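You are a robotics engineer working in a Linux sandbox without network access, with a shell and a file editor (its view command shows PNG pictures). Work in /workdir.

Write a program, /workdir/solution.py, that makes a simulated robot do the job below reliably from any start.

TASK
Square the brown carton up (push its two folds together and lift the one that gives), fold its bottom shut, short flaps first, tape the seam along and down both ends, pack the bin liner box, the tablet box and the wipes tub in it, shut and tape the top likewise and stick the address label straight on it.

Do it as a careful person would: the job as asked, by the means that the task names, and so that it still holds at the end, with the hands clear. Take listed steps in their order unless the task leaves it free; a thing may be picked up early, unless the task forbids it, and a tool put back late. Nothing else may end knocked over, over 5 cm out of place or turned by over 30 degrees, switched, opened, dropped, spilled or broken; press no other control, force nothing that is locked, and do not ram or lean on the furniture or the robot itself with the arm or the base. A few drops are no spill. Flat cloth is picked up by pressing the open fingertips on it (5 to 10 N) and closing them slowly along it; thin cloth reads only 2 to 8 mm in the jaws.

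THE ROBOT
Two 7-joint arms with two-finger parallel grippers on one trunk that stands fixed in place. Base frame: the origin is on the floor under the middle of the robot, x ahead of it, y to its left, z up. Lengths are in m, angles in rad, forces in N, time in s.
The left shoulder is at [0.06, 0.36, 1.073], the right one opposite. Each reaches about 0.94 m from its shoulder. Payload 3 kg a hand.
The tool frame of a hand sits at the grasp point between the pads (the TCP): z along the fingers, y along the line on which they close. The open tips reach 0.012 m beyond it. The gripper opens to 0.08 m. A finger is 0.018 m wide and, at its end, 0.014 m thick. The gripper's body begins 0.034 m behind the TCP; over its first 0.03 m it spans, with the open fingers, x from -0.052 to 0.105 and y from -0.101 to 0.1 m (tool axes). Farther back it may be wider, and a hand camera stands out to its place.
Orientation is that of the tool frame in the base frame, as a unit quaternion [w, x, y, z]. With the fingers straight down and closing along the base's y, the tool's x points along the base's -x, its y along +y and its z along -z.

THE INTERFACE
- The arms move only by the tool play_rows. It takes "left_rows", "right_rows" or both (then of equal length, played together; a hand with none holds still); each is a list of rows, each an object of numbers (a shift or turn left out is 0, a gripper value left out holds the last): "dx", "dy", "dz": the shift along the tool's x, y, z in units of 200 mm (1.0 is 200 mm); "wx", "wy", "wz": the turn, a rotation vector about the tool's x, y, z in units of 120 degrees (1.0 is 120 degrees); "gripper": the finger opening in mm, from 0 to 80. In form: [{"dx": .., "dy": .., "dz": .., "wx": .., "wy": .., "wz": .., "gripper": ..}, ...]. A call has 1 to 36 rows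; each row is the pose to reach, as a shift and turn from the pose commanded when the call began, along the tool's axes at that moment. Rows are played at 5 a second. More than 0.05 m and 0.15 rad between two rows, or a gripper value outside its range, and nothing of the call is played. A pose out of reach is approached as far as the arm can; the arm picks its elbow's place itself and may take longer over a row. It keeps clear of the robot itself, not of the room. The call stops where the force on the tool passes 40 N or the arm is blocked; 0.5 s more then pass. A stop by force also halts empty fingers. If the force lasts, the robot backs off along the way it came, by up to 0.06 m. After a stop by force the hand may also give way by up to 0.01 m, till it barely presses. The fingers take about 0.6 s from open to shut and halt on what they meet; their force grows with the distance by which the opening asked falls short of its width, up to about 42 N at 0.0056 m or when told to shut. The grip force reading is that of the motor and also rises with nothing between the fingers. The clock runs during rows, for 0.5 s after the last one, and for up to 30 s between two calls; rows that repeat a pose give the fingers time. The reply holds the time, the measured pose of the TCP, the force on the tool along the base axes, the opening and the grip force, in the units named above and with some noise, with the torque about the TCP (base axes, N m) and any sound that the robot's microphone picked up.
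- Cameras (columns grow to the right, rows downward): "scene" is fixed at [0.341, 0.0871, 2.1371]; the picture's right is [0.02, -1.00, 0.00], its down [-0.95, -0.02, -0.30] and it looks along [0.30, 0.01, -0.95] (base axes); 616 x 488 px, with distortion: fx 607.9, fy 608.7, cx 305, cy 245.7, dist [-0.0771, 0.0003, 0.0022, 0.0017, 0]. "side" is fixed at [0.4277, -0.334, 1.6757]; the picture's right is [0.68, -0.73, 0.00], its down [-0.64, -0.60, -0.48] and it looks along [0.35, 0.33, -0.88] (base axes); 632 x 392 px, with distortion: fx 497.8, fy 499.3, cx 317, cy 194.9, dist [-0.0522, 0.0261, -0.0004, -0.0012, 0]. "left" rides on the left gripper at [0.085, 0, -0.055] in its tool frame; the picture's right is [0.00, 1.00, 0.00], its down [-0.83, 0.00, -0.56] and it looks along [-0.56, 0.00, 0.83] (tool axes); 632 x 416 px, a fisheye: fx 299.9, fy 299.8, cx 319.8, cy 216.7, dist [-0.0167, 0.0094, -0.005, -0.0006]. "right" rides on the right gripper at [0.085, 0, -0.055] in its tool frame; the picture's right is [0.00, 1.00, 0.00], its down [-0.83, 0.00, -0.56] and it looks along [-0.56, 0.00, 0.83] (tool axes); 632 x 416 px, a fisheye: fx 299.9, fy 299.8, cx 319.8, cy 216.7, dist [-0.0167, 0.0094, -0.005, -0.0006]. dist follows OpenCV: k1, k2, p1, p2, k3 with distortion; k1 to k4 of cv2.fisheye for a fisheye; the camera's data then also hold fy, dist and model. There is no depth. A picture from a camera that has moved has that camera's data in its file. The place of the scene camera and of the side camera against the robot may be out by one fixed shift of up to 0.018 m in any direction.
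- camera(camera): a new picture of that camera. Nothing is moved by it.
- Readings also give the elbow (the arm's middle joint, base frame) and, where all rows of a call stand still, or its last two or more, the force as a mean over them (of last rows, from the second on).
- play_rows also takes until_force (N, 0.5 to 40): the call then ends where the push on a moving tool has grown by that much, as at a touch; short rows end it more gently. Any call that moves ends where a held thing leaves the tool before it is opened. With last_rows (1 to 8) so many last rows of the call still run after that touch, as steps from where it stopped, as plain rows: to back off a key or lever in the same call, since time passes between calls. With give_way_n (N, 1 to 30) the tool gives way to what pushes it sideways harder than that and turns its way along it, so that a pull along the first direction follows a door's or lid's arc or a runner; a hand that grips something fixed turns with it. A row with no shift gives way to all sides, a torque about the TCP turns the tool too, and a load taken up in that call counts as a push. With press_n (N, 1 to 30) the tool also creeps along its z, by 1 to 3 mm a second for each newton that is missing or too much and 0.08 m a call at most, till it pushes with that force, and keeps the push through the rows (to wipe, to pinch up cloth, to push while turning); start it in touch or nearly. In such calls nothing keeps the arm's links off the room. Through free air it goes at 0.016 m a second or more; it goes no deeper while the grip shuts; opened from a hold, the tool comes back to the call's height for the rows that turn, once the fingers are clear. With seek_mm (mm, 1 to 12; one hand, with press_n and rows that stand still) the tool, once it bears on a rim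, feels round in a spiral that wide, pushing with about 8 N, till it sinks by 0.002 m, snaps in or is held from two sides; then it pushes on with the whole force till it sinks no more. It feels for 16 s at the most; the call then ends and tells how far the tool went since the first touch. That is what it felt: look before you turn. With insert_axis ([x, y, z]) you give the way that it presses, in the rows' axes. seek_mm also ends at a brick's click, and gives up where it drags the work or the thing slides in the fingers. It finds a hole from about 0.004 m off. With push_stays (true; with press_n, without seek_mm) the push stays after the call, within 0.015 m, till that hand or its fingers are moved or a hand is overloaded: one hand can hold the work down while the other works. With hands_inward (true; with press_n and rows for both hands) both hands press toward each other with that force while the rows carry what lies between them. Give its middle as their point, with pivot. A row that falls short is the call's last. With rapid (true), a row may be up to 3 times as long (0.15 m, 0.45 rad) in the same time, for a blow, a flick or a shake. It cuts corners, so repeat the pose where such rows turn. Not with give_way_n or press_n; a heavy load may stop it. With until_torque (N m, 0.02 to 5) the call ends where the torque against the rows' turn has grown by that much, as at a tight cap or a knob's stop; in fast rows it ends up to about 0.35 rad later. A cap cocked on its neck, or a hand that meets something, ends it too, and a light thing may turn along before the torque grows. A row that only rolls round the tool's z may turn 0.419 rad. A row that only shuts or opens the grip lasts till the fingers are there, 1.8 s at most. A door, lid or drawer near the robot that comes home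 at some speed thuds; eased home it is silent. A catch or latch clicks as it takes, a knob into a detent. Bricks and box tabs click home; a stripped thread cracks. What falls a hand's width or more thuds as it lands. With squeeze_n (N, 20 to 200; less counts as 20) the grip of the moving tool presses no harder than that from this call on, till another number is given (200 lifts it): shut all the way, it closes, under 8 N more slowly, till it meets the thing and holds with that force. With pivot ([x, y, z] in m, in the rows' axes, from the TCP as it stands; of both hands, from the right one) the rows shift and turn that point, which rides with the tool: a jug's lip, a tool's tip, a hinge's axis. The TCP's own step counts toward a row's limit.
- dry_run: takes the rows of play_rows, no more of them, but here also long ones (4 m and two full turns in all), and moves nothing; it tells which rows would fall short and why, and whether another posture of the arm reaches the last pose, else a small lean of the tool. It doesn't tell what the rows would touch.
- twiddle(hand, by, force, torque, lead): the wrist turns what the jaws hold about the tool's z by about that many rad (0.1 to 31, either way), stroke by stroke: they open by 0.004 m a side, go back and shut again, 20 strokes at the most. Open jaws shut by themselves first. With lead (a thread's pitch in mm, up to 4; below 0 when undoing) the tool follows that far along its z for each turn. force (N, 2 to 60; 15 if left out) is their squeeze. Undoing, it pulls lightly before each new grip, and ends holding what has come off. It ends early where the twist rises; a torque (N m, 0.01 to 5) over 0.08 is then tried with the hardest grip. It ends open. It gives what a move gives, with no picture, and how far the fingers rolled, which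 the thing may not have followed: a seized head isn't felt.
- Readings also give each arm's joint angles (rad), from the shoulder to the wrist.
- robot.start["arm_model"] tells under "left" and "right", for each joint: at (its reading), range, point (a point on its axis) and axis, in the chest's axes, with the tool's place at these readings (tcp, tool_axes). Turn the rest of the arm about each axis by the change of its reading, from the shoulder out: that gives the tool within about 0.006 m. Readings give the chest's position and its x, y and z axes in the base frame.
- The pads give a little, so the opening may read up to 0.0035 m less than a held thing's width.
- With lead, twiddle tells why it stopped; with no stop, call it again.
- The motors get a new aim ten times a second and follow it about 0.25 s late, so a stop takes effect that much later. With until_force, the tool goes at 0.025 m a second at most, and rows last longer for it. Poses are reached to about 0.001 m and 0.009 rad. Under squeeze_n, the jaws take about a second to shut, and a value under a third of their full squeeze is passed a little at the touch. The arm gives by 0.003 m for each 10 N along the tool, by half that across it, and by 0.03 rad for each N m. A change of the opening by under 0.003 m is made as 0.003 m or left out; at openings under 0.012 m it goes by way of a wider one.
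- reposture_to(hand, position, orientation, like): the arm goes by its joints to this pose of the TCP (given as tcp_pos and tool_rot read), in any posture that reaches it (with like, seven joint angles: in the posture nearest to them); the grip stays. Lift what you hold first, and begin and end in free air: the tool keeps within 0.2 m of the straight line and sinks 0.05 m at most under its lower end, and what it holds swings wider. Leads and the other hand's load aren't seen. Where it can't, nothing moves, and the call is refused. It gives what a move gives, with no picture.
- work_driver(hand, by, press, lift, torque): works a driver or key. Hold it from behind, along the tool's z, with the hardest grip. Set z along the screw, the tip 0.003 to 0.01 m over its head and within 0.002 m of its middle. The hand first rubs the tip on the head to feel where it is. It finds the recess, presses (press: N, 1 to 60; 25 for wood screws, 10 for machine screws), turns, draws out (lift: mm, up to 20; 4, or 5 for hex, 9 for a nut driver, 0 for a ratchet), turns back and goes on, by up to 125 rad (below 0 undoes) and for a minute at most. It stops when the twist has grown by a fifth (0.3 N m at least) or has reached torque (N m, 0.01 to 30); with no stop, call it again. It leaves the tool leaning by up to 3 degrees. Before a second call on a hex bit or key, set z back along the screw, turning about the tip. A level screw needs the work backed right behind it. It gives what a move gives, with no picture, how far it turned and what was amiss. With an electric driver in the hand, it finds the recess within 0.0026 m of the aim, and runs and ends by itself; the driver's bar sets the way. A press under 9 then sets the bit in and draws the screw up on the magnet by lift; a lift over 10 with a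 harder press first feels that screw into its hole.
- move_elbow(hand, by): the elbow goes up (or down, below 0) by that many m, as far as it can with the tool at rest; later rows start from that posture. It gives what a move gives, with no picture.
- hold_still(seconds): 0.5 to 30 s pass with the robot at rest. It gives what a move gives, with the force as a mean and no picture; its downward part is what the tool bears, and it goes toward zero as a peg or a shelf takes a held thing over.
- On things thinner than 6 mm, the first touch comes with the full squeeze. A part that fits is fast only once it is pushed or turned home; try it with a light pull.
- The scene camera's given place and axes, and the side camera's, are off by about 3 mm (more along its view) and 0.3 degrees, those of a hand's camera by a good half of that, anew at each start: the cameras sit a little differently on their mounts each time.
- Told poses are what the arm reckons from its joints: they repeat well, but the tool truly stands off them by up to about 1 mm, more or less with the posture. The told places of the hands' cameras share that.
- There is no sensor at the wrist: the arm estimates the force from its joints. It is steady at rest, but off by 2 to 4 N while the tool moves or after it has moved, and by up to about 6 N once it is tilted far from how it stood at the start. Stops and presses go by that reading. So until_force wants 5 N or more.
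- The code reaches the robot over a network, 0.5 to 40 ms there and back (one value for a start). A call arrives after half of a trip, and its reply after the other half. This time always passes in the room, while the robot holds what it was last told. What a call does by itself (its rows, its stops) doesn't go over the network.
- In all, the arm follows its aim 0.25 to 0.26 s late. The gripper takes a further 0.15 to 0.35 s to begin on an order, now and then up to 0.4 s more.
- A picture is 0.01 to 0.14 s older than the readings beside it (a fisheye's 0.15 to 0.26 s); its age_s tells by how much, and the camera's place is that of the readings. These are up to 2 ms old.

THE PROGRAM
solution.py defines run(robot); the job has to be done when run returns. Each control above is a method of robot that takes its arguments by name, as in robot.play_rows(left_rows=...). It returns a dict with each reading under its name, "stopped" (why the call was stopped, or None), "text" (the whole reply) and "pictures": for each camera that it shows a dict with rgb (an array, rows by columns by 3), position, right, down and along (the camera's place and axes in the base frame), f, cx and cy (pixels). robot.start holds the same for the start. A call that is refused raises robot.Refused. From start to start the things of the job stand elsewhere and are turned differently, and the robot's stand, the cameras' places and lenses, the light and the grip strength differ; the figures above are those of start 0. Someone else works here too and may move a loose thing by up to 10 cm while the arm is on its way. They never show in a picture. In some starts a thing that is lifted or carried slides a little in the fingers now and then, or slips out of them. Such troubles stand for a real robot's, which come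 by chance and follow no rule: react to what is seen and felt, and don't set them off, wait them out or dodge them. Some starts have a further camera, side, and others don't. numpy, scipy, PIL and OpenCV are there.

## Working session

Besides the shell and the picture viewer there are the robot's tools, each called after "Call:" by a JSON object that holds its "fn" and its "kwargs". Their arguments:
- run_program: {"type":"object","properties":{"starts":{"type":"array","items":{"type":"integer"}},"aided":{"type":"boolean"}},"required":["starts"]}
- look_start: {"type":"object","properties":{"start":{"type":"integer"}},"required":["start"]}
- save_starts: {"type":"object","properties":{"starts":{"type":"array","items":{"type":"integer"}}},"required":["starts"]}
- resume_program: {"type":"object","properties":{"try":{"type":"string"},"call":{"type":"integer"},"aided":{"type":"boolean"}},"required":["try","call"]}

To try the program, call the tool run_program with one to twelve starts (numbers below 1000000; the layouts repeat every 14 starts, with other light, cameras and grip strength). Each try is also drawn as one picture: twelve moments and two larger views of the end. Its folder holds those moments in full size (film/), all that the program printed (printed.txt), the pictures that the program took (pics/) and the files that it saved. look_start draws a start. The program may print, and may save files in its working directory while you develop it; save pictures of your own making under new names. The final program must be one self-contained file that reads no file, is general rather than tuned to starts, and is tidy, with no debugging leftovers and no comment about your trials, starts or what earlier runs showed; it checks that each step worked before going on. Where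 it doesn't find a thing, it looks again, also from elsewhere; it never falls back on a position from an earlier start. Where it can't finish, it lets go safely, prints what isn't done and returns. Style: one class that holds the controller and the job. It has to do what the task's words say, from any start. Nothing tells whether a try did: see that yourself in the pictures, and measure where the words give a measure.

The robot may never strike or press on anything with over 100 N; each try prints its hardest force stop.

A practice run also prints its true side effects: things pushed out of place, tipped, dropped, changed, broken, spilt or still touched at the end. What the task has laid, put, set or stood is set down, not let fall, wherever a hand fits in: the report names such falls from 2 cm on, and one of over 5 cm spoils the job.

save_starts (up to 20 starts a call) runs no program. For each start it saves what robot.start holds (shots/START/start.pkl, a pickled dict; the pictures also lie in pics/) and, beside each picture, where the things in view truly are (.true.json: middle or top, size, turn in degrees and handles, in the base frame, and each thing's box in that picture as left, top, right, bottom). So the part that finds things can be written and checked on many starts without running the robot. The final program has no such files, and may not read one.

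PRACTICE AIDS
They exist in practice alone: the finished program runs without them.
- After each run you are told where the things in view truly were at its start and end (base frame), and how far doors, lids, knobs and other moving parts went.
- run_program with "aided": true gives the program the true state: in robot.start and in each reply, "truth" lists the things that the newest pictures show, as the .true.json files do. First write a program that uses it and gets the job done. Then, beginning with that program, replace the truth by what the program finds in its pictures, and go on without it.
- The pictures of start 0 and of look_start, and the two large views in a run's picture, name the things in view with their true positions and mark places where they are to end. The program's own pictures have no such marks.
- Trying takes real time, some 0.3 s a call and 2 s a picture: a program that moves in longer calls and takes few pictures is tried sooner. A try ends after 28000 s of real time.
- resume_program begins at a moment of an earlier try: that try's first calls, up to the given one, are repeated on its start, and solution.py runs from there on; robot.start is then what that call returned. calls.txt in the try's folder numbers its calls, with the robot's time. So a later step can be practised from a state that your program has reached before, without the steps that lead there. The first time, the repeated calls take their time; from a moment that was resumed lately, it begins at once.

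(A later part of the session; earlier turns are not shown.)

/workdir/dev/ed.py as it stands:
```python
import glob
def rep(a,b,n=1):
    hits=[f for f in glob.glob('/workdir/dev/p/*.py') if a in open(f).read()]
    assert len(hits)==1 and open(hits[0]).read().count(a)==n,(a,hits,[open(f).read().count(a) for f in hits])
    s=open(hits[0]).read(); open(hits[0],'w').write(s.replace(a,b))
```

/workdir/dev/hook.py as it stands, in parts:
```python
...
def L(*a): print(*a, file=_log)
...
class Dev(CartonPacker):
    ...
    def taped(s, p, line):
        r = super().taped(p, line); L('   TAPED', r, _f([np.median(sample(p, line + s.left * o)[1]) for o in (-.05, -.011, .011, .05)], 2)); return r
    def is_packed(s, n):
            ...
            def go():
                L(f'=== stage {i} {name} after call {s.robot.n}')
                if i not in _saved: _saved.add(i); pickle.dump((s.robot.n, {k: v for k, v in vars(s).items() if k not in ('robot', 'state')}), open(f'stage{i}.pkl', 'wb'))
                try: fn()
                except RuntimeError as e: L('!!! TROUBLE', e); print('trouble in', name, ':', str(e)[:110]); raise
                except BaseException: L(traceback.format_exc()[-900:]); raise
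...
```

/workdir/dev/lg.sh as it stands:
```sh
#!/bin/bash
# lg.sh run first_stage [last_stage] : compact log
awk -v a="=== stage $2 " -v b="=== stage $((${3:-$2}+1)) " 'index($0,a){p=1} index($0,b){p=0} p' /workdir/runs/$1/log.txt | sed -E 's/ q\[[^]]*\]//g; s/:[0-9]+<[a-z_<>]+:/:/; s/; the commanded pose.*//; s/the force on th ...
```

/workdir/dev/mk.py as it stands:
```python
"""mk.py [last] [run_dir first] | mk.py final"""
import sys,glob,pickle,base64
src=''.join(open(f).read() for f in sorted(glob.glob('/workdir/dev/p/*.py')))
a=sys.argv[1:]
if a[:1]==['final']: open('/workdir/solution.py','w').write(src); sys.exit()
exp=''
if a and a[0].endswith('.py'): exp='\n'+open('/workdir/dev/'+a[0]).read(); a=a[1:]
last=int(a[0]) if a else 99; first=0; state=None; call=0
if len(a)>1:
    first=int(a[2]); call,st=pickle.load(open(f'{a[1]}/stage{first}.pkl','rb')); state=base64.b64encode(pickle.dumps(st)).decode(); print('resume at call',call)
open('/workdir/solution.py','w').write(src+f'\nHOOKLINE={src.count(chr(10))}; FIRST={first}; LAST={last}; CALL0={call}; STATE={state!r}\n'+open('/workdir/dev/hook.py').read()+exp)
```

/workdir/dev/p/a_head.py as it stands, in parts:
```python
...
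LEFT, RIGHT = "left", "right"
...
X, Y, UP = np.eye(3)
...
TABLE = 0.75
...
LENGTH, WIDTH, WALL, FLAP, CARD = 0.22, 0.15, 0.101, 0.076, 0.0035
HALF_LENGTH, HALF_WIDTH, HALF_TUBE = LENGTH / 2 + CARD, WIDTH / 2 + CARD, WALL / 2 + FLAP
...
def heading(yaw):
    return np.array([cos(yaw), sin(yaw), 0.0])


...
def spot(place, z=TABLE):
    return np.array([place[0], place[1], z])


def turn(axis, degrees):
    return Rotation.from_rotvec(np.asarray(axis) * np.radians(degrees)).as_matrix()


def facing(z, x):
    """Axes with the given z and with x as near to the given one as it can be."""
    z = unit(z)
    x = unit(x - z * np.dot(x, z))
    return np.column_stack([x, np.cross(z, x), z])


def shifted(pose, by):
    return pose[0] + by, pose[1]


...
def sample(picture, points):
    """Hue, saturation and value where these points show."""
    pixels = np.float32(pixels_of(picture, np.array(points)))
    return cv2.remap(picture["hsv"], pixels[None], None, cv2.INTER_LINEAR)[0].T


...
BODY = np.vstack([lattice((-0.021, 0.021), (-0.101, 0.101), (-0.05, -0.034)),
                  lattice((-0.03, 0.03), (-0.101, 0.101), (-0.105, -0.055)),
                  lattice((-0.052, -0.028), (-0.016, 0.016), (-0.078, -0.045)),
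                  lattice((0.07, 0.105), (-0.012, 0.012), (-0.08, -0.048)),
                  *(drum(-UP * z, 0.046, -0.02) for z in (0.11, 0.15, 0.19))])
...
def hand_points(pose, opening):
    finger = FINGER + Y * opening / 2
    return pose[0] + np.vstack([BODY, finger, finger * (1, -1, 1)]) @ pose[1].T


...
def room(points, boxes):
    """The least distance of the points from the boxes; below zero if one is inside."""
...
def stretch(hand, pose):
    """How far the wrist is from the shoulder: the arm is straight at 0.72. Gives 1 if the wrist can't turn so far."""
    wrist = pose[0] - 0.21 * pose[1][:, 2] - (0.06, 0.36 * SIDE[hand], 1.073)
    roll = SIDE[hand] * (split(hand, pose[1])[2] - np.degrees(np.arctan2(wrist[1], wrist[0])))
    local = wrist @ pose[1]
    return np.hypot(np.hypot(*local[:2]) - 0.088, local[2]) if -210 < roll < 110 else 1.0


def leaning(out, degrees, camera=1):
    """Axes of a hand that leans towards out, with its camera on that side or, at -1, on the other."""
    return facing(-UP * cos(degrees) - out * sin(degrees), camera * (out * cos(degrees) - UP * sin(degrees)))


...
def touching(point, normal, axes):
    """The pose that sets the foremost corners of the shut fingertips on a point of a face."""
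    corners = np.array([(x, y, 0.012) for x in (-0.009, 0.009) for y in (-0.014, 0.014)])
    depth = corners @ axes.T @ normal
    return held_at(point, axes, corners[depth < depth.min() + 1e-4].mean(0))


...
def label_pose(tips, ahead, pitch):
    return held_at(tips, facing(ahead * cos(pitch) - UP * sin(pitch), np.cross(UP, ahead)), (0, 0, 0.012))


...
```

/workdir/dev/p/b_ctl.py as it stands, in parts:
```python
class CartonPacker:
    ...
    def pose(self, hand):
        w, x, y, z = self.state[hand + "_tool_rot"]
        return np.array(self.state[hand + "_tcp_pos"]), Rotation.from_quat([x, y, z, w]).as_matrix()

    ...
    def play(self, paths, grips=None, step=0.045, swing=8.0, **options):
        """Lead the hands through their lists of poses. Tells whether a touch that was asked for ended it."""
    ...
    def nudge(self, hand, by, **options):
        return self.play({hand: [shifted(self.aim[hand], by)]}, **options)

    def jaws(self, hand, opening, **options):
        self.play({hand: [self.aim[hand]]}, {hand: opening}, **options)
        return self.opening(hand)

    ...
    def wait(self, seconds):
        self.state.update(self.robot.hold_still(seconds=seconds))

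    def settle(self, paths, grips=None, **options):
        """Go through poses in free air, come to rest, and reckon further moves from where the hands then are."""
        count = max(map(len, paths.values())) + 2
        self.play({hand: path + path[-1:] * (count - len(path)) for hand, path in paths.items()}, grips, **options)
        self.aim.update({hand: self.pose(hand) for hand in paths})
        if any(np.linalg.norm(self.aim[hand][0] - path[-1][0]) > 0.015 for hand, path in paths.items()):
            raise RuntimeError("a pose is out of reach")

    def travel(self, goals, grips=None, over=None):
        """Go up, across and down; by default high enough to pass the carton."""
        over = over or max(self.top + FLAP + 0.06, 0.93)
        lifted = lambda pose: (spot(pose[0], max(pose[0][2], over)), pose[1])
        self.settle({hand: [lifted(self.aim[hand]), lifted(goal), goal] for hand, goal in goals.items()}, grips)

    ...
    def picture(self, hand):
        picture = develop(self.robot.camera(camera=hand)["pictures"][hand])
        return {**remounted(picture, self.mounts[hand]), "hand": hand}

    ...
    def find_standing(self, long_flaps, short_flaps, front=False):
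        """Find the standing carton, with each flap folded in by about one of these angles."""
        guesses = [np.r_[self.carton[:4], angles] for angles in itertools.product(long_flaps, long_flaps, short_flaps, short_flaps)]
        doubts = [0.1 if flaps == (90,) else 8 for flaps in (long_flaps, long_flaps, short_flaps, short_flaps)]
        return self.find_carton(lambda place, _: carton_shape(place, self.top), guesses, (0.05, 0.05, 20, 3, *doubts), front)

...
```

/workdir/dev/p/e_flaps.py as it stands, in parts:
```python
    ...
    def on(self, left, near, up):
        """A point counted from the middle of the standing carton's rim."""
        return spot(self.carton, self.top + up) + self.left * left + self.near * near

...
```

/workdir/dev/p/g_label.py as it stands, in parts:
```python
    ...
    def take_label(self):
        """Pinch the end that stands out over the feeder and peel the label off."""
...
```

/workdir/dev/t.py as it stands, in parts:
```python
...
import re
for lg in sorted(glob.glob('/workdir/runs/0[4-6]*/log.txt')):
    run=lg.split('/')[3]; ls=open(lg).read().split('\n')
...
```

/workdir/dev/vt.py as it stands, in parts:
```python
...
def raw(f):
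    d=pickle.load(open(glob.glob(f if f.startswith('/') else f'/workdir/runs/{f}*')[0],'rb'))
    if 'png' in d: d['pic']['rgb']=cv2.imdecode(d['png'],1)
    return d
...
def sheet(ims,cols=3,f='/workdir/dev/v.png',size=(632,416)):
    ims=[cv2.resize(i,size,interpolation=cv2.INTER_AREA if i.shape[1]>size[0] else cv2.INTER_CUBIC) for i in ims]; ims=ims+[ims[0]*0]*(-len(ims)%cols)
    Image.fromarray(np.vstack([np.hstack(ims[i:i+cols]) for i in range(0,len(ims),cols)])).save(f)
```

```bash
cd /workdir; grep -n -B2 "leaves\|left the\|no longer\|slipped" runs/0[4-6]*/log.txt | sed -E 's/ q\[[^]]*\]//g; s/ T\[[^]]*\]//g; s/runs\///; s/\/log.txt//' | cut -c1-200 | head -70
```

```text
050_start35-434-327 t803 lay_strip:1062<tape:1104  |r [713 -312 1168] F[3.1 -1.5 -0.5] w0.0 g23
050_start35-435-     >> heard: thud
050_start35:436:     >> stopped in row 26 (right hand): the held thing left the tool; the commanded pose is now the measured one
050_start35:437:!!! TROUBLE the arm was stopped: stopped in row 26 (right hand): the held thing left the tool; the commanded pose is now the measured one
--
056_start43-181-129 t343 lay_strip:1076<tape:1117  |r [833 -89 1059] F[-1.0 3.8 1.5] w0.0 g20
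056_start43-182-     >> heard: thud
056_start43:183:     >> stopped in row 9 (right hand): the held thing left the tool; the commanded pose is now the measured one
056_start43:184:!!! TROUBLE the arm was stopped: stopped in row 9 (right hand): the held thing left the tool; the commanded pose is now the measured one
--
056_start44-327-238 t598 jaws:469<pick:658  |l [690 243 794] F[-0.3 0.9 1.5] w42.0 g25
056_start44-328-239 t600 pick:660<pack:710  |l [690 243 824] F[-0.5 1.4 0.0] w31.9 g0
056_start44:329:     >> stopped in row 4 (left hand): the held thing left the tool; the commanded pose is now the measured one
056_start44:330:!!! TROUBLE the arm was stopped: stopped in row 4 (left hand): the held thing left the tool; the commanded pose is now the measured one
--
056_start44-470-348 pic right check_hold:1022<lay_strip:1074
056_start44-471-   HOLD False [58.0 1.0 0.0] sc 0.76
056_start44:472:!!! TROUBLE the tape gun has slipped
--
056_start45-332-236 t589 take_gun:1044<lay_strip:1071  |r [799 -456 993] F[-0.8 -0.7 -0.1] w0.0 g17
056_start45-333-     >> heard: thud
056_start45:334:     >> stopped in row 7 (right hand): the held thing left the tool; the commanded pose is now the measured one
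056_start45:335:!!! TROUBLE the arm was stopped: stopped in row 7 (right hand): the held thing left the tool; the commanded pose is now the measured one
--
056_start46-220-162 t424 put_gun_back:1051<lay_strip:1094  |r [714 -357 1000] F[-0.6 -0.1 0.6] w0.0 g18
056_start46-221-     >> heard: thud, thud
056_start46:222:     >> stopped in row 31 (right hand): the held thing left the tool; the commanded pose is now the measured one
056_start46:223:!!! TROUBLE the arm was stopped: stopped in row 31 (right hand): the held thing left the tool; the commanded pose is now the measured one
--
061_start46-28-156 t407 run_roller:1165<lay_strip:1199  |r [449 -37 1028] F[-2.2 -1.1 -4.7] w22.4 g24
061_start46-29-157 t414 put_gun_back:1158<lay_strip:1201  |r [721 -364 810] F[0.8 0.7 1.4] w0.0 g18
061_start46:30:     >> stopped in row 34 (right hand): the held thing left the tool; the commanded pose is now the measured one
061_start46:31:!!! TROUBLE the arm was stopped: stopped in row 34 (right hand): the held thing left the tool; the commanded pose is now the measured one
--
061_start46-122-225 t578 jaws:526<take_gun:1148  |r [710 -355 780] F[-0.5 -1.9 0.8] w22.0 g24
061_start46-123-226 t579 take_gun:1150  |r [718 -360 810] F[-0.6 -1.7 -0.5] w0.0 g18
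061_start46:124:     >> stopped in row 6 (right hand): the held thing left the tool; the commanded pose is now the measured one
```

```bash
cd /workdir; for r in 056_start46 061_start46 056_start43 056_start45 056_start44 050_start35; do echo == $r; grep -E "jaws:[0-9]+<(take_gun|pick|put_gun|set_down|pack|recover|release)|held thing|HOLD|take_gun|put_gun_back|heard:.*thud" runs/$r/log.txt | grep -E "w2[12]\.. g[0-9][0-9]|held|HOLD|w0\.0|g25|jaws" | sed -E 's/ q\[[^]]*\]//g; s/ T\[[^]]*\]//g; s/ F\[[^]]*\]//; s/; the comm.*//; s/:[0-9]+//g' | cut -c1-100; done
```

```text
== 056_start46
18 t33 jaws<pick  |l [633 221 816] w47.3 g24
23 t44 jaws<release  |l [601 420 816] w72.4 g0
29 t56 jaws<pick  |l [762 209 802] w41.6 g24
34 t65 jaws<release  |l [750 269 802] w65.8 g0
145 t372 jaws<take_gun  |r [713 -358 780] w22.0 g24
146 t374 take_gun<lay_strip  |r [713 -358 810] w22.0 g24
147 t376 take_gun<lay_strip  |r [712 -357 1030] w22.0 g25
   HOLD True [58.0 1.6 -7.1] sc 0.97
162 t424 put_gun_back<lay_strip  |r [714 -357 1000] w0.0 g18
     >> stopped in row 31 (right hand): the held thing left the tool
!!! TROUBLE the arm was stopped: stopped in row 31 (right hand): the held thing left the tool
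163 t425 jaws<release  |l [640 46 997] w16.1 g0
164 t426 jaws<release  |r [714 -358 999] w16.1 g0
182 t457 jaws<release  |l [588 -59 944] w51.1 g0
183 t458 jaws<release  |r [540 -301 1000] w80.1 g0
201 t489 jaws<release  |l [587 -58 944] w51.1 g0
202 t490 jaws<release  |r [540 -300 1000] w80.1 g0
== 061_start46
145 t370 jaws<take_gun  |r [712 -358 780] w22.0 g24
146 t376 take_gun<lay_strip  |r [740 -380 969] w22.0 g23
   HOLD True [58.0 1.0 -1.1] sc 0.95
157 t414 put_gun_back<lay_strip  |r [721 -364 810] w0.0 g18
     >> stopped in row 34 (right hand): the held thing left the tool
!!! TROUBLE the arm was stopped: stopped in row 34 (right hand): the held thing left the tool
158 t416 jaws<release  |l [642 19 943] w16.1 g0
159 t417 jaws<release  |r [721 -364 810] w16.1 g0
172 t448 jaws<recover_gun  |r [728 -368 778] w22.0 g24
176 t457 jaws<recover_gun  |r [710 -357 778] w45.1 g0
187 t480 jaws<take_gun  |r [708 -356 779] w22.0 g24
188 t487 take_gun<lay_strip  |r [740 -380 969] w22.0 g24
   HOLD True [58.0 0.6 -1.0] sc 0.96
199 t525 put_gun_back<lay_strip  |r [708 -356 810] w22.0 g24
200 t527 put_gun_back<lay_strip  |r [709 -356 780] w22.0 g24
201 t528 jaws<release  |r [708 -356 780] w36.0 g0
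225 t578 jaws<take_gun  |r [710 -355 780] w22.0 g24
226 t579 take_gun  |r [718 -360 810] w0.0 g18
     >> stopped in row 6 (right hand): the held thing left the tool
== 056_start43
123 t327 jaws<take_gun  |r [715 -411 780] w22.0 g28
124 t329 take_gun<lay_strip  |r [716 -411 810] w22.0 g28
125 t331 take_gun<lay_strip  |r [716 -413 1030] w22.0 g28
   HOLD True [58.0 1.0 0.0] sc 1.00
     >> stopped in row 9 (right hand): the held thing left the tool
!!! TROUBLE the arm was stopped: stopped in row 9 (right hand): the held thing left the tool
130 t344 jaws<release  |l [583 -96 947] w52.2 g0
131 t345 jaws<release  |r [833 -89 1060] w16.0 g0
144 t375 jaws<release  |l [583 -94 947] w50.5 g0
145 t375 jaws<release  |r [832 -199 1079] w79.5 g0
149 t379 jaws<release  |l [583 -93 975] w80.0 g0
150 t380 jaws<release  |r [830 -200 1089] w79.5 g0
== 056_start45
148 t379 jaws<take_gun  |r [796 -455 780] w21.9 g23
149 t381 take_gun<lay_strip  |r [796 -455 810] w21.9 g23
150 t383 take_gun<lay_strip  |r [796 -456 1030] w21.9 g23
   HOLD True [58.0 0.4 -1.0] sc 0.99
166 t434 put_gun_back<lay_strip  |r [797 -457 971] w21.9 g22
167 t436 put_gun_back<lay_strip  |r [797 -457 880] w21.9 g23
   HOLD True [58.0 1.3 -2.0] sc 0.97
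169 t440 put_gun_back<lay_strip  |r [795 -455 792] w21.9 g23
170 t442 put_gun_back<lay_strip  |r [796 -456 780] w21.9 g23
171 t443 jaws<release  |r [796 -456 780] w35.9 g0
191 t483 jaws<take_gun  |r [796 -456 780] w21.9 g23
192 t485 take_gun<lay_strip  |r [796 -456 810] w21.9 g23
193 t487 take_gun<lay_strip  |r [796 -457 1030] w21.9 g23
   HOLD True [58.0 0.5 -1.3] sc 1.00
209 t538 put_gun_back<lay_strip  |r [797 -457 970] w21.9 g23
210 t540 put_gun_back<lay_strip  |r [797 -456 880] w21.9 g23
   HOLD True [60.4 0.5 -2.5] sc 0.97
212 t544 put_gun_back<lay_strip  |r [798 -456 792] w21.9 g23
213 t545 put_gun_back<lay_strip  |r [798 -456 780] w21.9 g23
214 t546 jaws<release  |r [799 -456 780] w35.9 g0
234 t585 jaws<take_gun  |r [800 -456 780] w21.9 g23
235 t587 take_gun<lay_strip  |r [800 -456 809] w21.9 g23
236 t589 take_gun<lay_strip  |r [799 -456 993] w0.0 g17
     >> stopped in row 7 (right hand): the held thing left the tool
!!! TROUBLE the arm was stopped: stopped in row 7 (right hand): the held thing left the tool
237 t590 jaws<release  |l [587 -60 941] w52.4 g0
238 t591 jaws<release  |r [799 -456 993] w15.9 g0
249 t612 jaws<release  |l [585 -53 941] w52.1 g0
250 t613 jaws<release  |r [830 -484 1062] w79.9 g0
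257 t627 jaws<release  |l [586 -56 1062] w52.1 g0
258 t627 jaws<release  |r [830 -478 1062] w79.9 g0
== 056_start44
130 t345 jaws<take_gun  |r [760 -491 780] w22.0 g26
131 t347 take_gun<lay_strip  |r [759 -491 810] w22.0 g26
132 t349 take_gun<lay_strip  |r [759 -492 1030] w21.9 g26
   HOLD True [58.0 1.1 -3.6] sc 0.99
148 t399 put_gun_back<lay_strip  |r [762 -492 882] w21.9 g26
   HOLD True [58.0 3.7 -5.1] sc 0.98
150 t403 put_gun_back<lay_strip  |r [760 -491 795] w21.9 g26
151 t405 put_gun_back<lay_strip  |r [760 -491 780] w22.0 g26
152 t406 jaws<release  |r [761 -491 781] w35.9 g0
207 t528 jaws<pick  |l [729 339 788] w44.3 g26
215 t553 jaws<release  |l [622 -87 802] w57.4 g1
227 t576 jaws<pick  |l [765 219 796] w74.9 g26
232 t586 jaws<release  |l [690 244 796] w80.0 g0
238 t598 jaws<pick  |l [690 243 794] w42.0 g25
     >> stopped in row 4 (left hand): the held thing left the tool
!!! TROUBLE the arm was stopped: stopped in row 4 (left hand): the held thing left the tool
242 t606 jaws<release  |l [690 243 815] w66.1 g0
244 t608 jaws<release  |l [690 243 895] w80.0 g0
245 t609 jaws<release  |r [600 -420 1050] w80.0 g0
259 t644 jaws<pick  |l [691 244 793] w42.0 g26
266 t666 jaws<release  |l [668 -104 801] w54.0 g0
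277 t683 jaws<pick  |l [844 211 816] w47.1 g26
282 t695 jaws<release  |l [690 245 816] w72.0 g0
288 t708 jaws<pick  |l [690 247 813] w47.5 g26
295 t728 jaws<release  |l [659 -37 821] w59.5 g0
343 t870 jaws<take_gun  |r [761 -491 780] w21.9 g25
344 t871 take_gun<lay_strip  |r [762 -491 810] w21.9 g27
345 t873 take_gun<lay_strip  |r [762 -490 1029] w21.9 g26
   HOLD False [58.0 1.0 0.0] sc 0.76
349 t890 put_gun_back<attempt  |r [762 -492 1001] w21.9 g26
350 t892 put_gun_back<attempt  |r [761 -492 881] w21.9 g26
   HOLD False [58.0 1.0 0.0] sc 0.48
352 t896 put_gun_back<attempt  |r [763 -491 792] w21.9 g26
353 t898 put_gun_back<attempt  |r [763 -492 781] w22.0 g26
354 t899 jaws<release  |r [763 -492 781] w35.9 g0
356 t902 jaws<release  |l [582 -75 872] w51.9 g0
357 t903 jaws<release  |r [762 -492 880] w52.1 g0
369 t926 jaws<take_gun  |r [764 -493 781] w21.9 g26
370 t928 take_gun<lay_strip  |r [764 -492 810] w21.9 g26
371 t930 take_gun<lay_strip  |r [763 -492 1030] w21.9 g26
   HOLD True [58.0 2.0 -0.5] sc 1.00
387 t981 put_gun_back<lay_strip  |r [764 -492 882] w21.9 g26
388 t981 put_gun_back<lay_strip  |r [764 -492 881] w21.9 g26
   HOLD True [53.4 3.6 -2.1] sc 0.97
390 t986 put_gun_back<lay_strip  |r [759 -490 794] w21.9 g26
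391 t987 put_gun_back<lay_strip  |r [760 -491 781] w21.9 g26
392 t988 jaws<release  |r [760 -490 781] w35.9 g0
420 t1046 jaws<release  |l [660 97 1013] w79.6 g0
421 t1046 jaws<release  |r [660 -243 1013] w80.0 g0
437 t1066 jaws<release  |l [540 299 1000] w79.6 g0
438 t1067 jaws<release  |r [660 -243 1012] w80.0 g0
454 t1090 jaws<release  |l [540 300 1000] w79.6 g0
455 t1091 jaws<release  |r [660 -242 1013] w80.0 g0
== 050_start35
18 t32 jaws<pick  |l [635 224 816] w47.2 g23
23 t41 jaws<release  |l [601 260 822] w72.2 g0
133 t328 jaws<take_gun  |r [779 -428 780] w21.8 g29
134 t330 take_gun<lay_strip  |r [780 -428 810] w21.8 g28
135 t332 take_gun<lay_strip  |r [779 -428 1030] w21.8 g29
   HOLD True [58.0 1.8 -0.3] sc 0.99
151 t382 put_gun_back<lay_strip  |r [778 -427 941] w21.8 g29
152 t384 put_gun_back<lay_strip  |r [778 -427 880] w21.8 g29
   HOLD True [58.0 2.0 -0.6] sc 0.97
154 t388 put_gun_back<lay_strip  |r [780 -428 793] w21.8 g29
155 t390 put_gun_back<lay_strip  |r [779 -428 781] w21.8 g29
156 t391 jaws<release  |r [779 -428 781] w35.9 g0
211 t512 jaws<pick  |l [722 258 798] w44.1 g23
216 t524 jaws<release  |l [590 423 798] w69.0 g0
222 t533 jaws<pick  |l [600 441 789] w44.1 g23
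230 t557 jaws<release  |l [624 -72 802] w57.3 g0
242 t580 jaws<pick  |l [892 249 795] w74.9 g23
247 t591 jaws<release  |l [602 441 825] w80.0 g0
254 t608 jaws<pick  |l [600 440 793] w41.7 g24
260 t625 jaws<release  |l [667 -89 820] w53.8 g0
271 t646 jaws<pick  |l [600 260 815] w47.2 g23
278 t667 jaws<release  |l [659 -20 821] w60.1 g0
324 t793 jaws<take_gun  |r [780 -425 780] w21.8 g29
325 t795 take_gun<lay_strip  |r [780 -426 810] w21.8 g28
326 t797 take_gun<lay_strip  |r [780 -425 1030] w21.8 g28
     >> stopped in row 26 (right hand): the held thing left the tool
!!! TROUBLE the arm was stopped: stopped in row 26 (right hand): the held thing left the tool
328 t805 jaws<release  |l [582 -54 872] w51.9 g0
329 t806 jaws<release  |r [713 -312 1168] w16.0 g0
347 t838 jaws<release  |l [581 -54 870] w51.5 g0
348 t839 jaws<release  |r [540 -301 1000] w80.0 g0
366 t871 jaws<release  |l [581 -54 872] w52.3 g0
367 t872 jaws<release  |r [540 -300 1000] w80.0 g0
```

```bash
cd /workdir; dev/lg.sh 054_start42 16 17 | grep -v "FIT\|TRUE" | cut -c1-170 | head -34; echo; dev/lg.sh 056_start44 16 | grep -v "FIT\|TRUE" | cut -c1-170 | head -20
```

```text
=== stage 16 sticking the label on after call 326
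327 t829 travel:523  |l [653 114 1012] F[-0.1 0.5 -1.5] w80.0 g0 T[-0.18 -0.16 -0.13] |r [654 -225 1013] F[0.7 -2.0 -0.1] w80.0 g0 T[-0.02 0.03 0.04]
330 t834 travel:1128  |l [753 308 960] F[-0.1 -1.9 -0.7] w80.0 g0 T[0.30 0.07 -0.10]
   SPOT address label True [0.8728 0.3089 0.0409] sc 0.98 err [-2.2 -1.1] 0.0 z0.825 tilt 0
332 t840 travel:1134  |l [779 309 833] F[2.4 0.1 -2.2] w30.4 g0 T[0.02 0.09 -0.16]
333 t842 take_label:1144  |l [820 308 842] F[1.2 1.5 -0.8] w30.4 g0 T[-0.03 0.00 -0.30]
334 t843 jaws:1136  |l [820 309 845] F[0.0 1.2 2.5] w1.0 g29 T[0.02 -0.32 -0.19]
335 t847 take_label:1144  |l [820 308 942] F[-0.1 -1.0 -2.0] w0.2 g27 T[0.05 -0.06 -0.14]
336 t850 travel:1146  |l [615 -19 951] F[0.6 1.8 -3.0] w0.2 g28 T[-0.29 -0.12 -0.25]
337 t852 wait:1147 hold_still |l [615 -19 951] F[0.6 1.8 -3.0] w0.2 g27 T[-0.30 -0.14 -0.25] |r [654 -225 1012] F[0.8 -1.9 1.7] w80.0 g0 T[0.09 0.05 -0.05]
338 t856 stick_label:1219  |l [604 -20 894] F[1.7 0.6 0.2] w0.2 g27 T[0.03 0.28 -0.02]
339 t856 jaws:1150  |l [604 -20 894] F[1.7 -0.1 0.1] w14.1 g0 T[0.01 0.30 -0.04]
340 t859 stick_label:1219  |l [574 -21 914] F[0.5 0.7 -2.5] w14.1 g0 T[-0.07 0.02 -0.16]
341 t862 travel:523  |l [653 114 1012] F[0.8 -1.1 -0.5] w80.0 g0 T[0.05 0.03 -0.05] |r [653 -226 1013] F[0.2 -3.4 1.4] w80.0 g0 T[0.12 -0.02 -0.13]
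   LABEL sc 1.00 {'name': 'address label', 'centre': [0.65, -0.018, 0.855], 'size': [0.076, 0.114, 0.0], 'yaw': -88.0, 'tilt': 0, 'foot_top_z': [0.854, 0.855]}
   LABEL at [-1.7 37.7 0.0] -0.2
=== stage 17 pressing the label down straight after call 343
344 t864 travel:523  |l [652 115 1013] F[1.3 -1.1 -1.6] w80.0 g0 T[0.01 0.10 -0.13] |r [652 -225 1012] F[0.3 -2.8 -0.2] w80.0 g0 T[0.13 -0.04 -0.10]
   LABEL sc 1.00 {'name': 'address label', 'centre': [0.65, -0.018, 0.855], 'size': [0.076, 0.114, 0.0], 'yaw': -88.0, 'tilt': 0, 'foot_top_z': [0.854, 0.855]}
   LABEL at [-1.4 37.8 0.0] -0.1
347 t870 travel:1175  |l [693 -16 892] F[0.3 -1.4 0.1] w29.9 g0 T[0.30 0.07 -0.02] |r [651 -375 1012] F[-0.2 -0.9 -0.9] w80.0 g0 T[-0.07 -0.12 -0.24]
348 t871 press_label:1219  |l [694 -16 867] F[-3.1 1.0 11.4] w30.2 g1 T[0.41 0.14 0.14]
349 t872 press_label:1219  |l [693 -16 877] F[-0.6 0.6 -0.4] w29.9 g0 T[-0.03 -0.08 -0.03]
350 t874 press_label:1219  |l [663 -17 868] F[-4.6 1.2 10.0] w30.2 g1 T[0.27 -0.02 0.04]
351 t874 press_label:1219  |l [663 -17 877] F[1.9 -1.4 -0.7] w29.9 g0 T[0.18 0.15 -0.16]
352 t876 press_label:1219  |l [633 -18 868] F[-2.9 3.8 10.3] w30.6 g2 T[0.27 0.34 0.05]
353 t877 press_label:1219  |l [634 -18 878] F[-0.5 0.1 -0.7] w29.9 g0 T[-0.06 0.02 -0.07]
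354 t878 press_label:1219  |l [603 -20 867] F[-2.6 -1.1 11.2] w30.1 g0 T[0.42 0.24 -0.06]
355 t879 press_label:1219  |l [604 -19 878] F[0.7 0.5 -0.7] w29.9 g0 T[0.00 0.24 -0.13]
356 t884 travel:523  |l [651 114 1013] F[-0.7 0.1 0.3] w79.5 g0 T[-0.02 -0.10 -0.14] |r [651 -224 1012] F[0.7 -3.9 1.5] w80.0 g0 T[0.16 -0.03 -0.12]
   LABEL sc 1.00 {'name': 'address label', 'centre': [0.65, -0.018, 0.855], 'size': [0.076, 0.114, 0.0], 'yaw': -88.0, 'tilt': 0, 'foot_top_z': [0.854, 0.855]}
   LABEL at [-1.8 37.5 0.0] 0.1
END 358 883.7

=== stage 16 sticking the label on after call 402
403 t1012 travel:523  |l [660 97 1012] F[-0.4 -0.6 -0.1] w80.0 g0 T[0.09 -0.02 0.04] |r [660 -243 1012] F[-0.7 -0.5 1.4] w80.0 g0 T[0.10 -0.18 -0.26]
406 t1017 travel:1128  |l [734 313 960] F[0.9 1.4 0.2] w80.0 g0 T[0.07 0.11 -0.20]
   SPOT address label True [0.8539 0.3193 2.6115] sc 0.99 err [0.9 -0.7] -0.4 z0.825 tilt 0
408 t1023 travel:1134  |l [761 316 833] F[-1.7 0.0 1.6] w30.6 g0 T[-0.02 -0.05 -0.15]
409 t1025 take_label:1144  |l [801 317 841] F[-0.6 0.2 -0.5] w30.6 g0 T[0.08 -0.19 -0.07]
410 t1026 jaws:1136  |l [802 316 848] F[-0.2 1.2 8.7] w0.6 g25 T[-0.03 -0.56 -0.15]
411 t1030 take_label:1144  |l [801 316 941] F[-2.3 0.9 -1.1] w0.4 g24 T[0.14 -0.32 -0.23]
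412 t1033 travel:1146  |l [625 -37 950] F[-0.7 0.9 0.3] w0.4 g24 T[0.01 -0.18 -0.27]
413 t1034 wait:1147 hold_still |l [625 -37 950] F[-0.7 0.9 0.2] w0.4 g24 T[0.01 -0.18 -0.26] |r [660 -243 1012] F[-0.1 0.8 1.9] w80.0 g0 T[-0.10 -0.16 -0.20]
414 t1038 stick_label:1219  |l [612 -36 894] F[-1.2 0.6 2.1] w0.4 g25 T[0.11 0.00 -0.05]
415 t1040 jaws:1150  |l [612 -36 894] F[-0.9 0.5 1.8] w14.3 g0 T[0.08 0.00 -0.03]
416 t1042 stick_label:1219  |l [582 -37 914] F[0.4 0.8 0.7] w14.3 g0 T[0.01 0.06 -0.23]
417 t1044 travel:523  |l [660 97 1013] F[-0.5 1.5 0.1] w79.6 g0 T[-0.11 -0.04 0.01] |r [660 -243 1013] F[0.6 -0.6 0.7] w80.0 g0 T[0.10 0.02 -0.30]
   LABEL sc 0.19 {'name': 'address label', 'centre': [0.622, 0.083, 0.956], 'size': [0.076, 0.114, 0.0], 'yaw': -90.0, 'tilt': 88, 'foot_top_z': [0.891, 1.021]}
!!! TROUBLE the label isn't on the carton
420 t1046 jaws:474  |l [660 97 1013] F[-0.4 1.4 0.0] w79.6 g0 T[-0.11 -0.04 0.01]
421 t1046 jaws:474  |r [660 -243 1013] F[0.6 -0.5 0.7] w80.0 g0 T[0.08 0.02 -0.30]
422 t1048 attempt:1214  |l [661 110 1061] F[0.6 0.9 -2.3] w79.6 g0 T[-0.05 0.02 -0.01] |r [661 -257 1061] F[0.2 -0.3 -0.2] w80.0 g0 T[0.04 -0.09 -0.14]
423 t1049 attempt:1214  |l [661 110 1079] F[1.3 0.9 -1.9] w79.6 g0 T[-0.02 0.06 -0.01] |r [661 -257 1080] F[1.2 0.4 -0.7] w80.0 g0 T[0.05 -0.06 -0.27]
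```

```bash
cd /workdir/dev; cat > x_label.py <<'E'
def experiment(job):
    self = job
    def snap(tag):
        self.picture(RIGHT); L('   SNAP', tag, self.robot.T.get('address label'))
    self.find_standing((90,), (90,))
    self.travel({RIGHT: (self.on(-0.1, 0, 0.07), leaning(-self.left, 25))})
    self.take_label()
    ahead, end = -self.near, self.on(0.037, -0.052, 0.002)
    self.travel({LEFT: label_pose(end - ahead * 0.077 + UP * 0.09, ahead, 30)}, over=self.top + 0.13)
    self.wait(1); snap('hang')
    for back, up, pitch in ((0.077, 0.064, 30), (0.086, 0.05, 38), (0.092, 0.038, 48), (0.094, 0.03, 55)):
        self.play({LEFT: [label_pose(end - ahead * back + UP * up, ahead, pitch)]}, step=0.004, swing=3); snap(pitch)
    self.jaws(LEFT, 0.014); snap('open')
    self.nudge(LEFT, UP * 0.02 - ahead * 0.03, step=0.004); snap('away')
E
python3 mk.py x_label.py 16 ../runs/056_start44 16; ls ../runs/056_start44/*.pkl | grep stage | tail -3
```

```text
resume at call 402
../runs/056_start44/stage7.pkl
../runs/056_start44/stage8.pkl
../runs/056_start44/stage9.pkl
```

Call:
{"fn": "resume_program", "kwargs": {"try": "056_start44", "call": 402, "aided": true}}

```text
start 44: the program ran to its end; ended at 1046 s after 25 calls; force stops 0; side effects: none; picture: runs/063_start44/film.png
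truly, at the start (base frame, m): brown carton middle [0.668, -0.035, 0.752], turned -60.0 degrees; bin liner box middle [0.729, 0.339, 0.772], turned 157.0 degrees; brown carton inside top [0.629, -0.057, 0.828], turned -60.0 degrees; tablet box middle [0.764, 0.22, 0.775], turned -75.0 degrees; wipes tub middle [0.843, 0.211, 0.785], turned 99.0 degrees; address label middle [0.853, 0.32, 0.825], turned -87.0 degrees; brown carton back bottom flap middle [0.665, -0.209, 0.761], turned to 0.0 degrees (shut 90.0, open 0.0); brown carton back wall middle [0.742, -0.165, 0.761], turned to 178.0 degrees (shut 90.0, open 0.0); brown carton front bottom flap middle [0.591, -0.079, 0.752], turned to 0.0 degrees (shut 90.0, open 0.0); brown carton left bottom flap middle [0.577, -0.047, 0.758], turned to 0.0 degrees (shut 90.0, open 0.0); brown carton left wall middle [0.65, -0.004, 0.758], turned to 2.0 degrees (shut 90.0, open 0.0); brown carton back top flap middle [0.82, -0.121, 0.761], turned to 0.0 degrees (shut 90.0, open 0.0); brown carton front top flap middle [0.745, 0.009, 0.752], turned to 0.0 degrees (shut 90.0, open 0.0); brown carton left top flap middle [0.724, 0.038, 0.758], turned to 0.0 degrees (shut 90.0, open 0.0); leaflet middle [1.013, -0.149, 0.883], turned -81.0 degrees; label feeder middle [0.879, 0.321, 0.787], turned -87.0 degrees
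truly, at the end (base frame, m): brown carton middle [0.661, -0.149, 0.802], turned -179.0 degrees; bin liner box middle [0.596, -0.086, 0.78], turned 91.0 degrees; brown carton inside top [0.659, -0.072, 0.758], turned -179.0 degrees; tablet box middle [0.671, -0.102, 0.778], turned 91.0 degrees; wipes tub middle [0.657, -0.033, 0.789], turned -141.0 degrees; address label middle [0.657, -0.035, 0.855], turned -89.0 degrees; brown carton right top flap middle [0.584, -0.072, 0.849], turned to 89.9 degrees (shut 90.0, open 0.0); brown carton front top flap middle [0.66, -0.111, 0.853], turned to 90.2 degrees (shut 90.0, open 0.0); brown carton back top flap middle [0.656, -0.033, 0.853], turned to 90.2 degrees (shut 90.0, open 0.0); brown carton right wall middle [0.546, -0.073, 0.802], turned to 88.7 degrees (shut 90.0, open 0.0); brown carton back wall middle [0.655, 0.005, 0.802], turned to 91.3 degrees (shut 90.0, open 0.0); brown carton left top flap middle [0.731, -0.072, 0.849], turned to 89.9 degrees (shut 90.0, open 0.0); brown carton back bottom flap middle [0.656, -0.033, 0.752], turned to 90.0 degrees (shut 90.0, open 0.0); brown carton front bottom flap middle [0.66, -0.111, 0.752], turned to 90.0 degrees (shut 90.0, open 0.0); brown carton left wall middle [0.77, -0.07, 0.802], turned to 88.7 degrees (shut 90.0, open 0.0); brown carton left bottom flap middle [0.731, -0.072, 0.755], turned to 89.7 degrees (shut 90.0, open 0.0)
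truly, parts that move: brown carton back bottom flap turns from 90 (shut) to 0 (open) degrees: 0 at the start, -75.4 to 90.3 on the way, 90 at the end; brown carton back wall turns from 90 (shut) to 0 (open) degrees: 178 at the start, 46.6 to 178 on the way, 91.3 at the end; brown carton front bottom flap turns from 90 (shut) to 0 (open) degrees: 0 at the start, -74.5 to 90.3 on the way, 90 at the end; brown carton left bottom flap turns from 90 (shut) to 0 (open) degrees: 0 at the start, 0 to 107.4 on the way, 89.7 at the end; brown carton left wall turns from 90 (shut) to 0 (open) degrees: 2 at the start, 2 to 133.4 on the way, 88.7 at the end; brown carton back top flap turns from 90 (shut) to 0 (open) degrees: 0 at the start, -75.2 to 90.3 on the way, 90.2 at the end; brown carton front top flap turns from 90 (shut) to 0 (open) degrees: 0 at the start, -74.3 to 90.3 on the way, 90.2 at the end; brown carton left top flap turns from 90 (shut) to 0 (open) degrees: 0 at the start, 0 to 107.4 on the way, 89.9 at the end
The carton is packed, taped and labelled.
```

```bash
cd /workdir; sed -E 's/ q\[[^]]*\]//g' runs/063_start44/log.txt | grep -v "FIT\|TRUE\| pic" | cut -c1-170; cd dev; cat > t.py <<'E'
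from vt import *
fs=sorted(glob.glob('/workdir/runs/063_start44/c*_right.pkl'))[1:]
sheet([raw(f)['pic']['rgb'][0:300,120:570] for f in fs],4,size=(450,300))
E
rm -f v.png; python3 t.py
```

```text
403 t1012 travel:548<find_carton:580  |l [660 96 1012] F[-0.4 -0.6 -0.1] w80.0 g0 T[0.09 -0.02 0.04] |r [660 -243 1012] F[-0.7 -0.5 1.4] w80.0 g0 T[0.10 -0.18 -0.26]
406 t1015 travel:548  |r [661 -174 923] F[1.6 -0.2 1.3] w80.0 g0 T[0.24 -0.01 -0.13]
407 t1019 travel:548<take_label:1247  |l [734 313 961] F[0.6 0.6 0.6] w80.0 g0 T[0.15 -0.05 -0.06]
   SPOT address label True [0.8535 0.3191 2.6946] sc 0.99 err [0.5 -0.9] -0.3 z0.825 tilt 0
409 t1024 travel:548<take_label:1253  |l [760 315 832] F[-1.3 -0.5 0.9] w30.6 g0 T[0.09 -0.20 0.00]
410 t1026 take_label:1254  |l [800 316 842] F[-2.2 -0.9 -0.9] w30.6 g0 T[0.05 -0.34 -0.18]
411 t1028 jaws:526<take_label:1255  |l [801 316 845] F[-1.9 -0.8 5.2] w1.3 g26 T[0.36 -0.45 -0.11]
412 t1032 take_label:1256  |l [800 316 942] F[-1.3 1.4 -1.5] w0.2 g26 T[0.06 -0.37 -0.28]
413 t1035 travel:548  |l [625 -37 949] F[-1.3 0.6 1.6] w0.2 g26 T[0.07 0.01 -0.13]
414 t1036 wait:534 hold_still |l [625 -37 949] F[-1.3 0.7 1.7] w0.2 g26 T[0.07 0.02 -0.13] |r [661 -174 922] F[0.0 -0.7 1.1] w80.0 g0 T[0.23 -0.19 -0.35]
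   SNAP hang {'name': 'address label', 'centre': [0.675, -0.036, 0.909], 'size': [0.076, 0.114, 0.0], 'yaw': -89.0, 'tilt': 43, 'foot_top_z': [0.873, 0.946]}
416 t1038   |l [625 -37 924] F[-1.9 0.5 2.6] w0.2 g26 T[0.00 -0.03 -0.13]
   SNAP 30 {'name': 'address label', 'centre': [0.677, -0.036, 0.888], 'size': [0.076, 0.114, 0.0], 'yaw': -90.0, 'tilt': 38, 'foot_top_z': [0.854, 0.921]}
418 t1040   |l [616 -36 912] F[-1.4 0.8 0.0] w0.2 g26 T[0.08 -0.24 -0.17]
   SNAP 38 {'name': 'address label', 'centre': [0.672, -0.035, 0.881], 'size': [0.076, 0.114, 0.0], 'yaw': -90.0, 'tilt': 27, 'foot_top_z': [0.855, 0.908]}
420 t1041   |l [612 -36 902] F[0.3 0.8 0.7] w0.2 g26 T[0.09 0.06 -0.22]
   SNAP 48 {'name': 'address label', 'centre': [0.667, -0.035, 0.875], 'size': [0.076, 0.114, 0.0], 'yaw': -90.0, 'tilt': 17, 'foot_top_z': [0.854, 0.896]}
422 t1042   |l [611 -36 894] F[2.1 0.6 -0.1] w0.2 g26 T[0.01 -0.08 -0.13]
   SNAP 55 {'name': 'address label', 'centre': [0.665, -0.035, 0.871], 'size': [0.076, 0.114, 0.0], 'yaw': -90.0, 'tilt': 1, 'foot_top_z': [0.855, 0.888]}
424 t1044 jaws:526  |l [611 -36 895] F[0.8 0.9 -0.2] w14.1 g0 T[-0.01 -0.10 -0.06]
   SNAP open {'name': 'address label', 'centre': [0.662, -0.035, 0.87], 'size': [0.076, 0.114, 0.0], 'yaw': -90.0, 'tilt': 4, 'foot_top_z': [0.855, 0.885]}
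426 t1046   |l [581 -36 915] F[0.1 -0.3 -0.4] w14.1 g0 T[0.18 -0.16 -0.12]
   SNAP away {'name': 'address label', 'centre': [0.657, -0.035, 0.855], 'size': [0.076, 0.114, 0.0], 'yaw': -89.0, 'tilt': 0, 'foot_top_z': [0.854, 0.855]}
END 427 1046.1
```

View /workdir/dev/v.png

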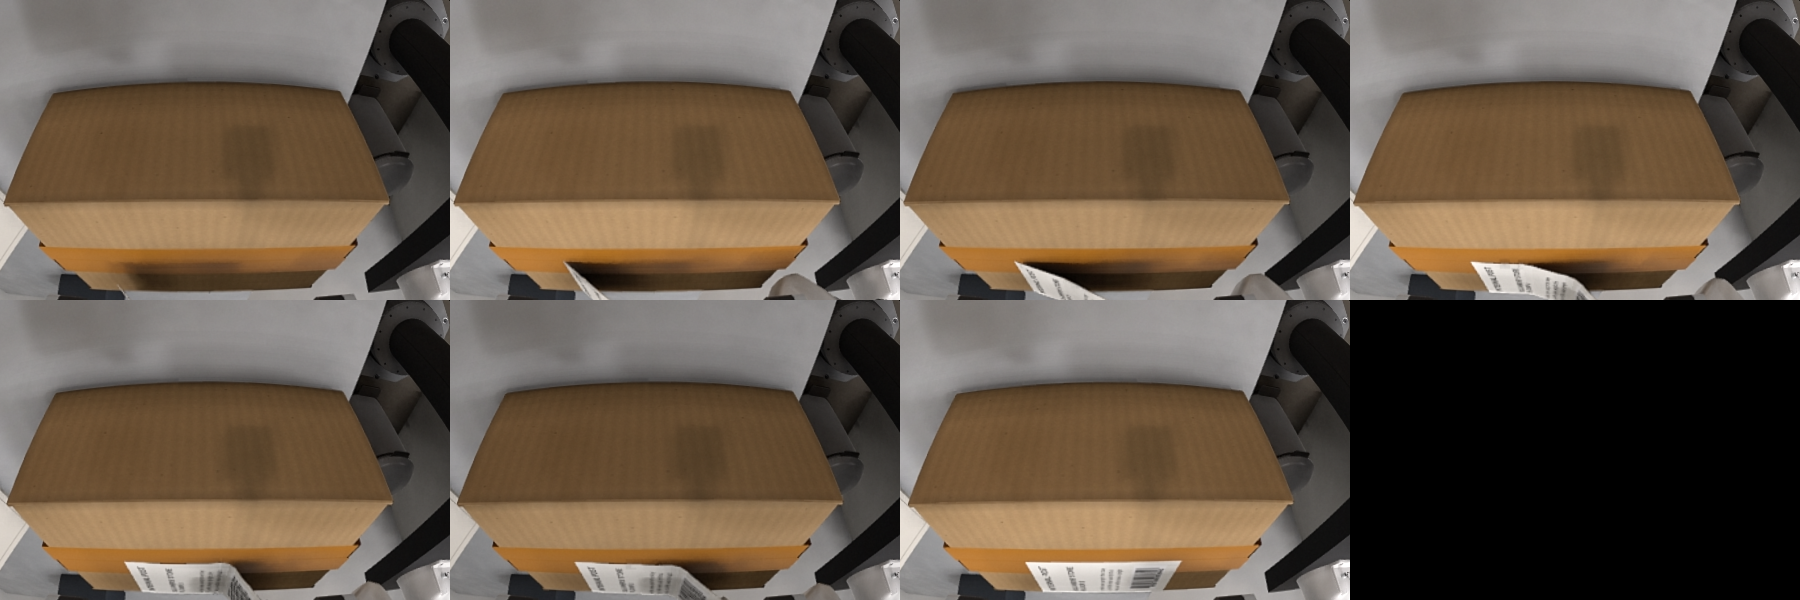

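```bash
cd /workdir/dev
cat > t.py <<'E'
from ed import rep
rep('''        outer, *inner, other = (sample(picture, line + self.left * offset)[1] for offset in (-0.05, -0.011, 0.011, 0.05))
        return np.mean(np.minimum(*inner) > (outer + other) / 2 + 0.07) > 0.85''',
'''        outer, *inner, other = (sample(picture, line + self.left * offset)[1:].prod(0) for offset in (-0.038, -0.011, 0.011, 0.038))
        return np.mean(np.minimum(*inner) > 1.1 * (outer + other) / 2) > 0.85''')
rep("for up in np.linspace(-0.035, -0.008, 10)]","for up in np.linspace(-0.033, -0.008, 10)]")
rep("return self.on(0, 0.078, height + 0.012), facing(-UP, self.near)","return self.on(0, 0.092, height + 0.012), facing(-UP, self.near)")
rep('''        lifted = lambda pose: (spot(pose[0], max(pose[0][2], over)), pose[1])
        self.settle({hand: [lifted(self.aim[hand]), lifted(goal), goal] for hand, goal in goals.items()}, grips)''',
'''        self.settle({hand: [lifted(hand, self.aim[hand], over), lifted(hand, goal, over), goal] for hand, goal in goals.items()}, grips)''')
rep('''def leaning(out, degrees, camera=1):''','''def lifted(hand, pose, height):
    """The pose raised to that height, or as far towards it as the arm reaches."""
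    poses = [shifted(pose, UP * rise) for rise in np.linspace(max(height - pose[0][2], 0), 0, 10)]
    return next((pose for pose in poses if stretch(hand, pose) < 0.718), poses[0])


def leaning(out, degrees, camera=1):''')
rep('''        reach, lean = stretch(RIGHT, pose), np.degrees(np.arccos(-pose[1][2, 2]))
''','''        reach, lean = stretch(RIGHT, shifted(pose, -pose[1][:, 2] * 0.03)), np.degrees(np.arccos(-pose[1][2, 2]))
''')
rep("(np.array([0.7, -0.42, 0.895]), facing(Y, UP - X * 0.9))","(np.array([0.64, -0.38, 0.895]), facing(heading(40), UP + heading(130) * 0.9))")
rep('''        self.find_standing((90,), (90,))
        self.take_label()
        ahead, end = -self.near, self.on(0.037, -0.052, 0.002)
        self.travel({LEFT: label_pose(end - ahead * 0.077 + UP * 0.09, ahead, 30)}, over=self.top + 0.13)
        self.wait(1)
''','''        self.find_standing((90,), (90,))
        ahead, end = -self.near, self.on(0.037, -0.052, 0.002)
        pin = touching(self.on(0.022, -0.036, CARD / 2), UP, leaning(turn(UP, 25) @ -self.left, 32))
        aside = shifted(pin, UP * 0.04 - self.left * 0.06)
        self.travel({RIGHT: aside}, {RIGHT: 0})
        self.take_label()
        self.travel({LEFT: label_pose(end - ahead * 0.077 + UP * 0.09, ahead, 30)}, over=self.top + 0.13)
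''')
rep('''        self.jaws(LEFT, 0.014)
        self.nudge(LEFT, UP * 0.02 - ahead * 0.03, step=0.004)
''','''        self.play({RIGHT: [shifted(pin, UP * rise) for rise in (0.02, 0.008, 0.002, -0.002, -0.004, -0.004)]})
        self.jaws(LEFT, 0.014)
        self.nudge(LEFT, UP * 0.02 - ahead * 0.045, step=0.004)
        self.play({RIGHT: [shifted(pin, UP * 0.02), aside]})
''')
rep('''        """Let the hanging end of the label down on the left flap and lower the rest after it."""''','''        """Let the hanging end of the label down on the left flap, lower the rest after it and pin it while letting go."""''')
rep("label_pose(tips + UP * 0.009, ahead, 40)]","label_pose(tips + UP * 0.012, ahead, 40)]")
rep("- ahead * 0.044\n","- ahead * 0.045\n")
E
python3 t.py; sed -i 's/np.median(sample(p, line + s.left \* o)\[1\]) for o in (-.05, -.011, .011, .05)/np.median(sample(p, line + s.left * o)[1:].prod(0)) for o in (-.038, -.011, .011, .038)/; s/hs = \[h for h in SIDE if h + ._rows. in kw or kw.get(.hand.) == h\] or list(SIDE)/hs = [h for h in SIDE if h + "_rows" in kw or kw.get("hand") == h or (h == LEFT and "lay_strip" in _who() and "rip" in r["text"])] or list(SIDE)/' hook.py; grep -n "hs = " hook.py | cut -c1-200
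cat > t.py <<'E'
from vt import *
from scipy.spatial import cKDTree
top=.8525; c=np.array([.66,-.06,0]); on=lambda l,n,u: spot(c,top+u)+Y*l-X*n
end=on(.037,-.052,.002); ahead=X
pin=touching(on(0.022,-0.036,CARD/2),UP,leaning(turn(UP,25)@-Y,32)); aside=shifted(pin,UP*.04-Y*.06)
for nm,R in (('pin',pin),('aside',aside),('pin+.02',shifted(pin,UP*.02))):
    r=hand_points(R,0); print(nm,'stretch',stretch(RIGHT,R),'room',room(r[:len(BODY)],[(spot(c),0,HALF_LENGTH,HALF_WIDTH,top+.002-TABLE)]))
    for back,up,p in ((0.077,0.09,30),(0.077, 0.064, 30),(0.094,0.03,55)):
        l=hand_points(label_pose(end-ahead*back+UP*up,ahead,p),.014); print('  ',p,cKDTree(l).query(r)[0].min())
E
python3 t.py
```

```text
34:            hs = [h for h in SIDE if h + "_rows" in kw or kw.get("hand") == h or (h == LEFT and "lay_strip" in _who() and "rip" in r["text"])] or list(SIDE)
pin stretch 0.6303001528851822 room -0.00023936359700205134
   30 0.03332812344401068
   30 0.02585418914304479
   55 0.013668553699675534
aside stretch 0.6144456357628912 room 0.0651578393924534
   30 0.06090254163110557
   30 0.06438022720214095
   55 0.03699409634588951
pin+.02 stretch 0.6299707774244081 room 0.019760636402997966
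   30 0.028092861060646134
   30 0.01690858713238923
   55 0.006766733925704892
```

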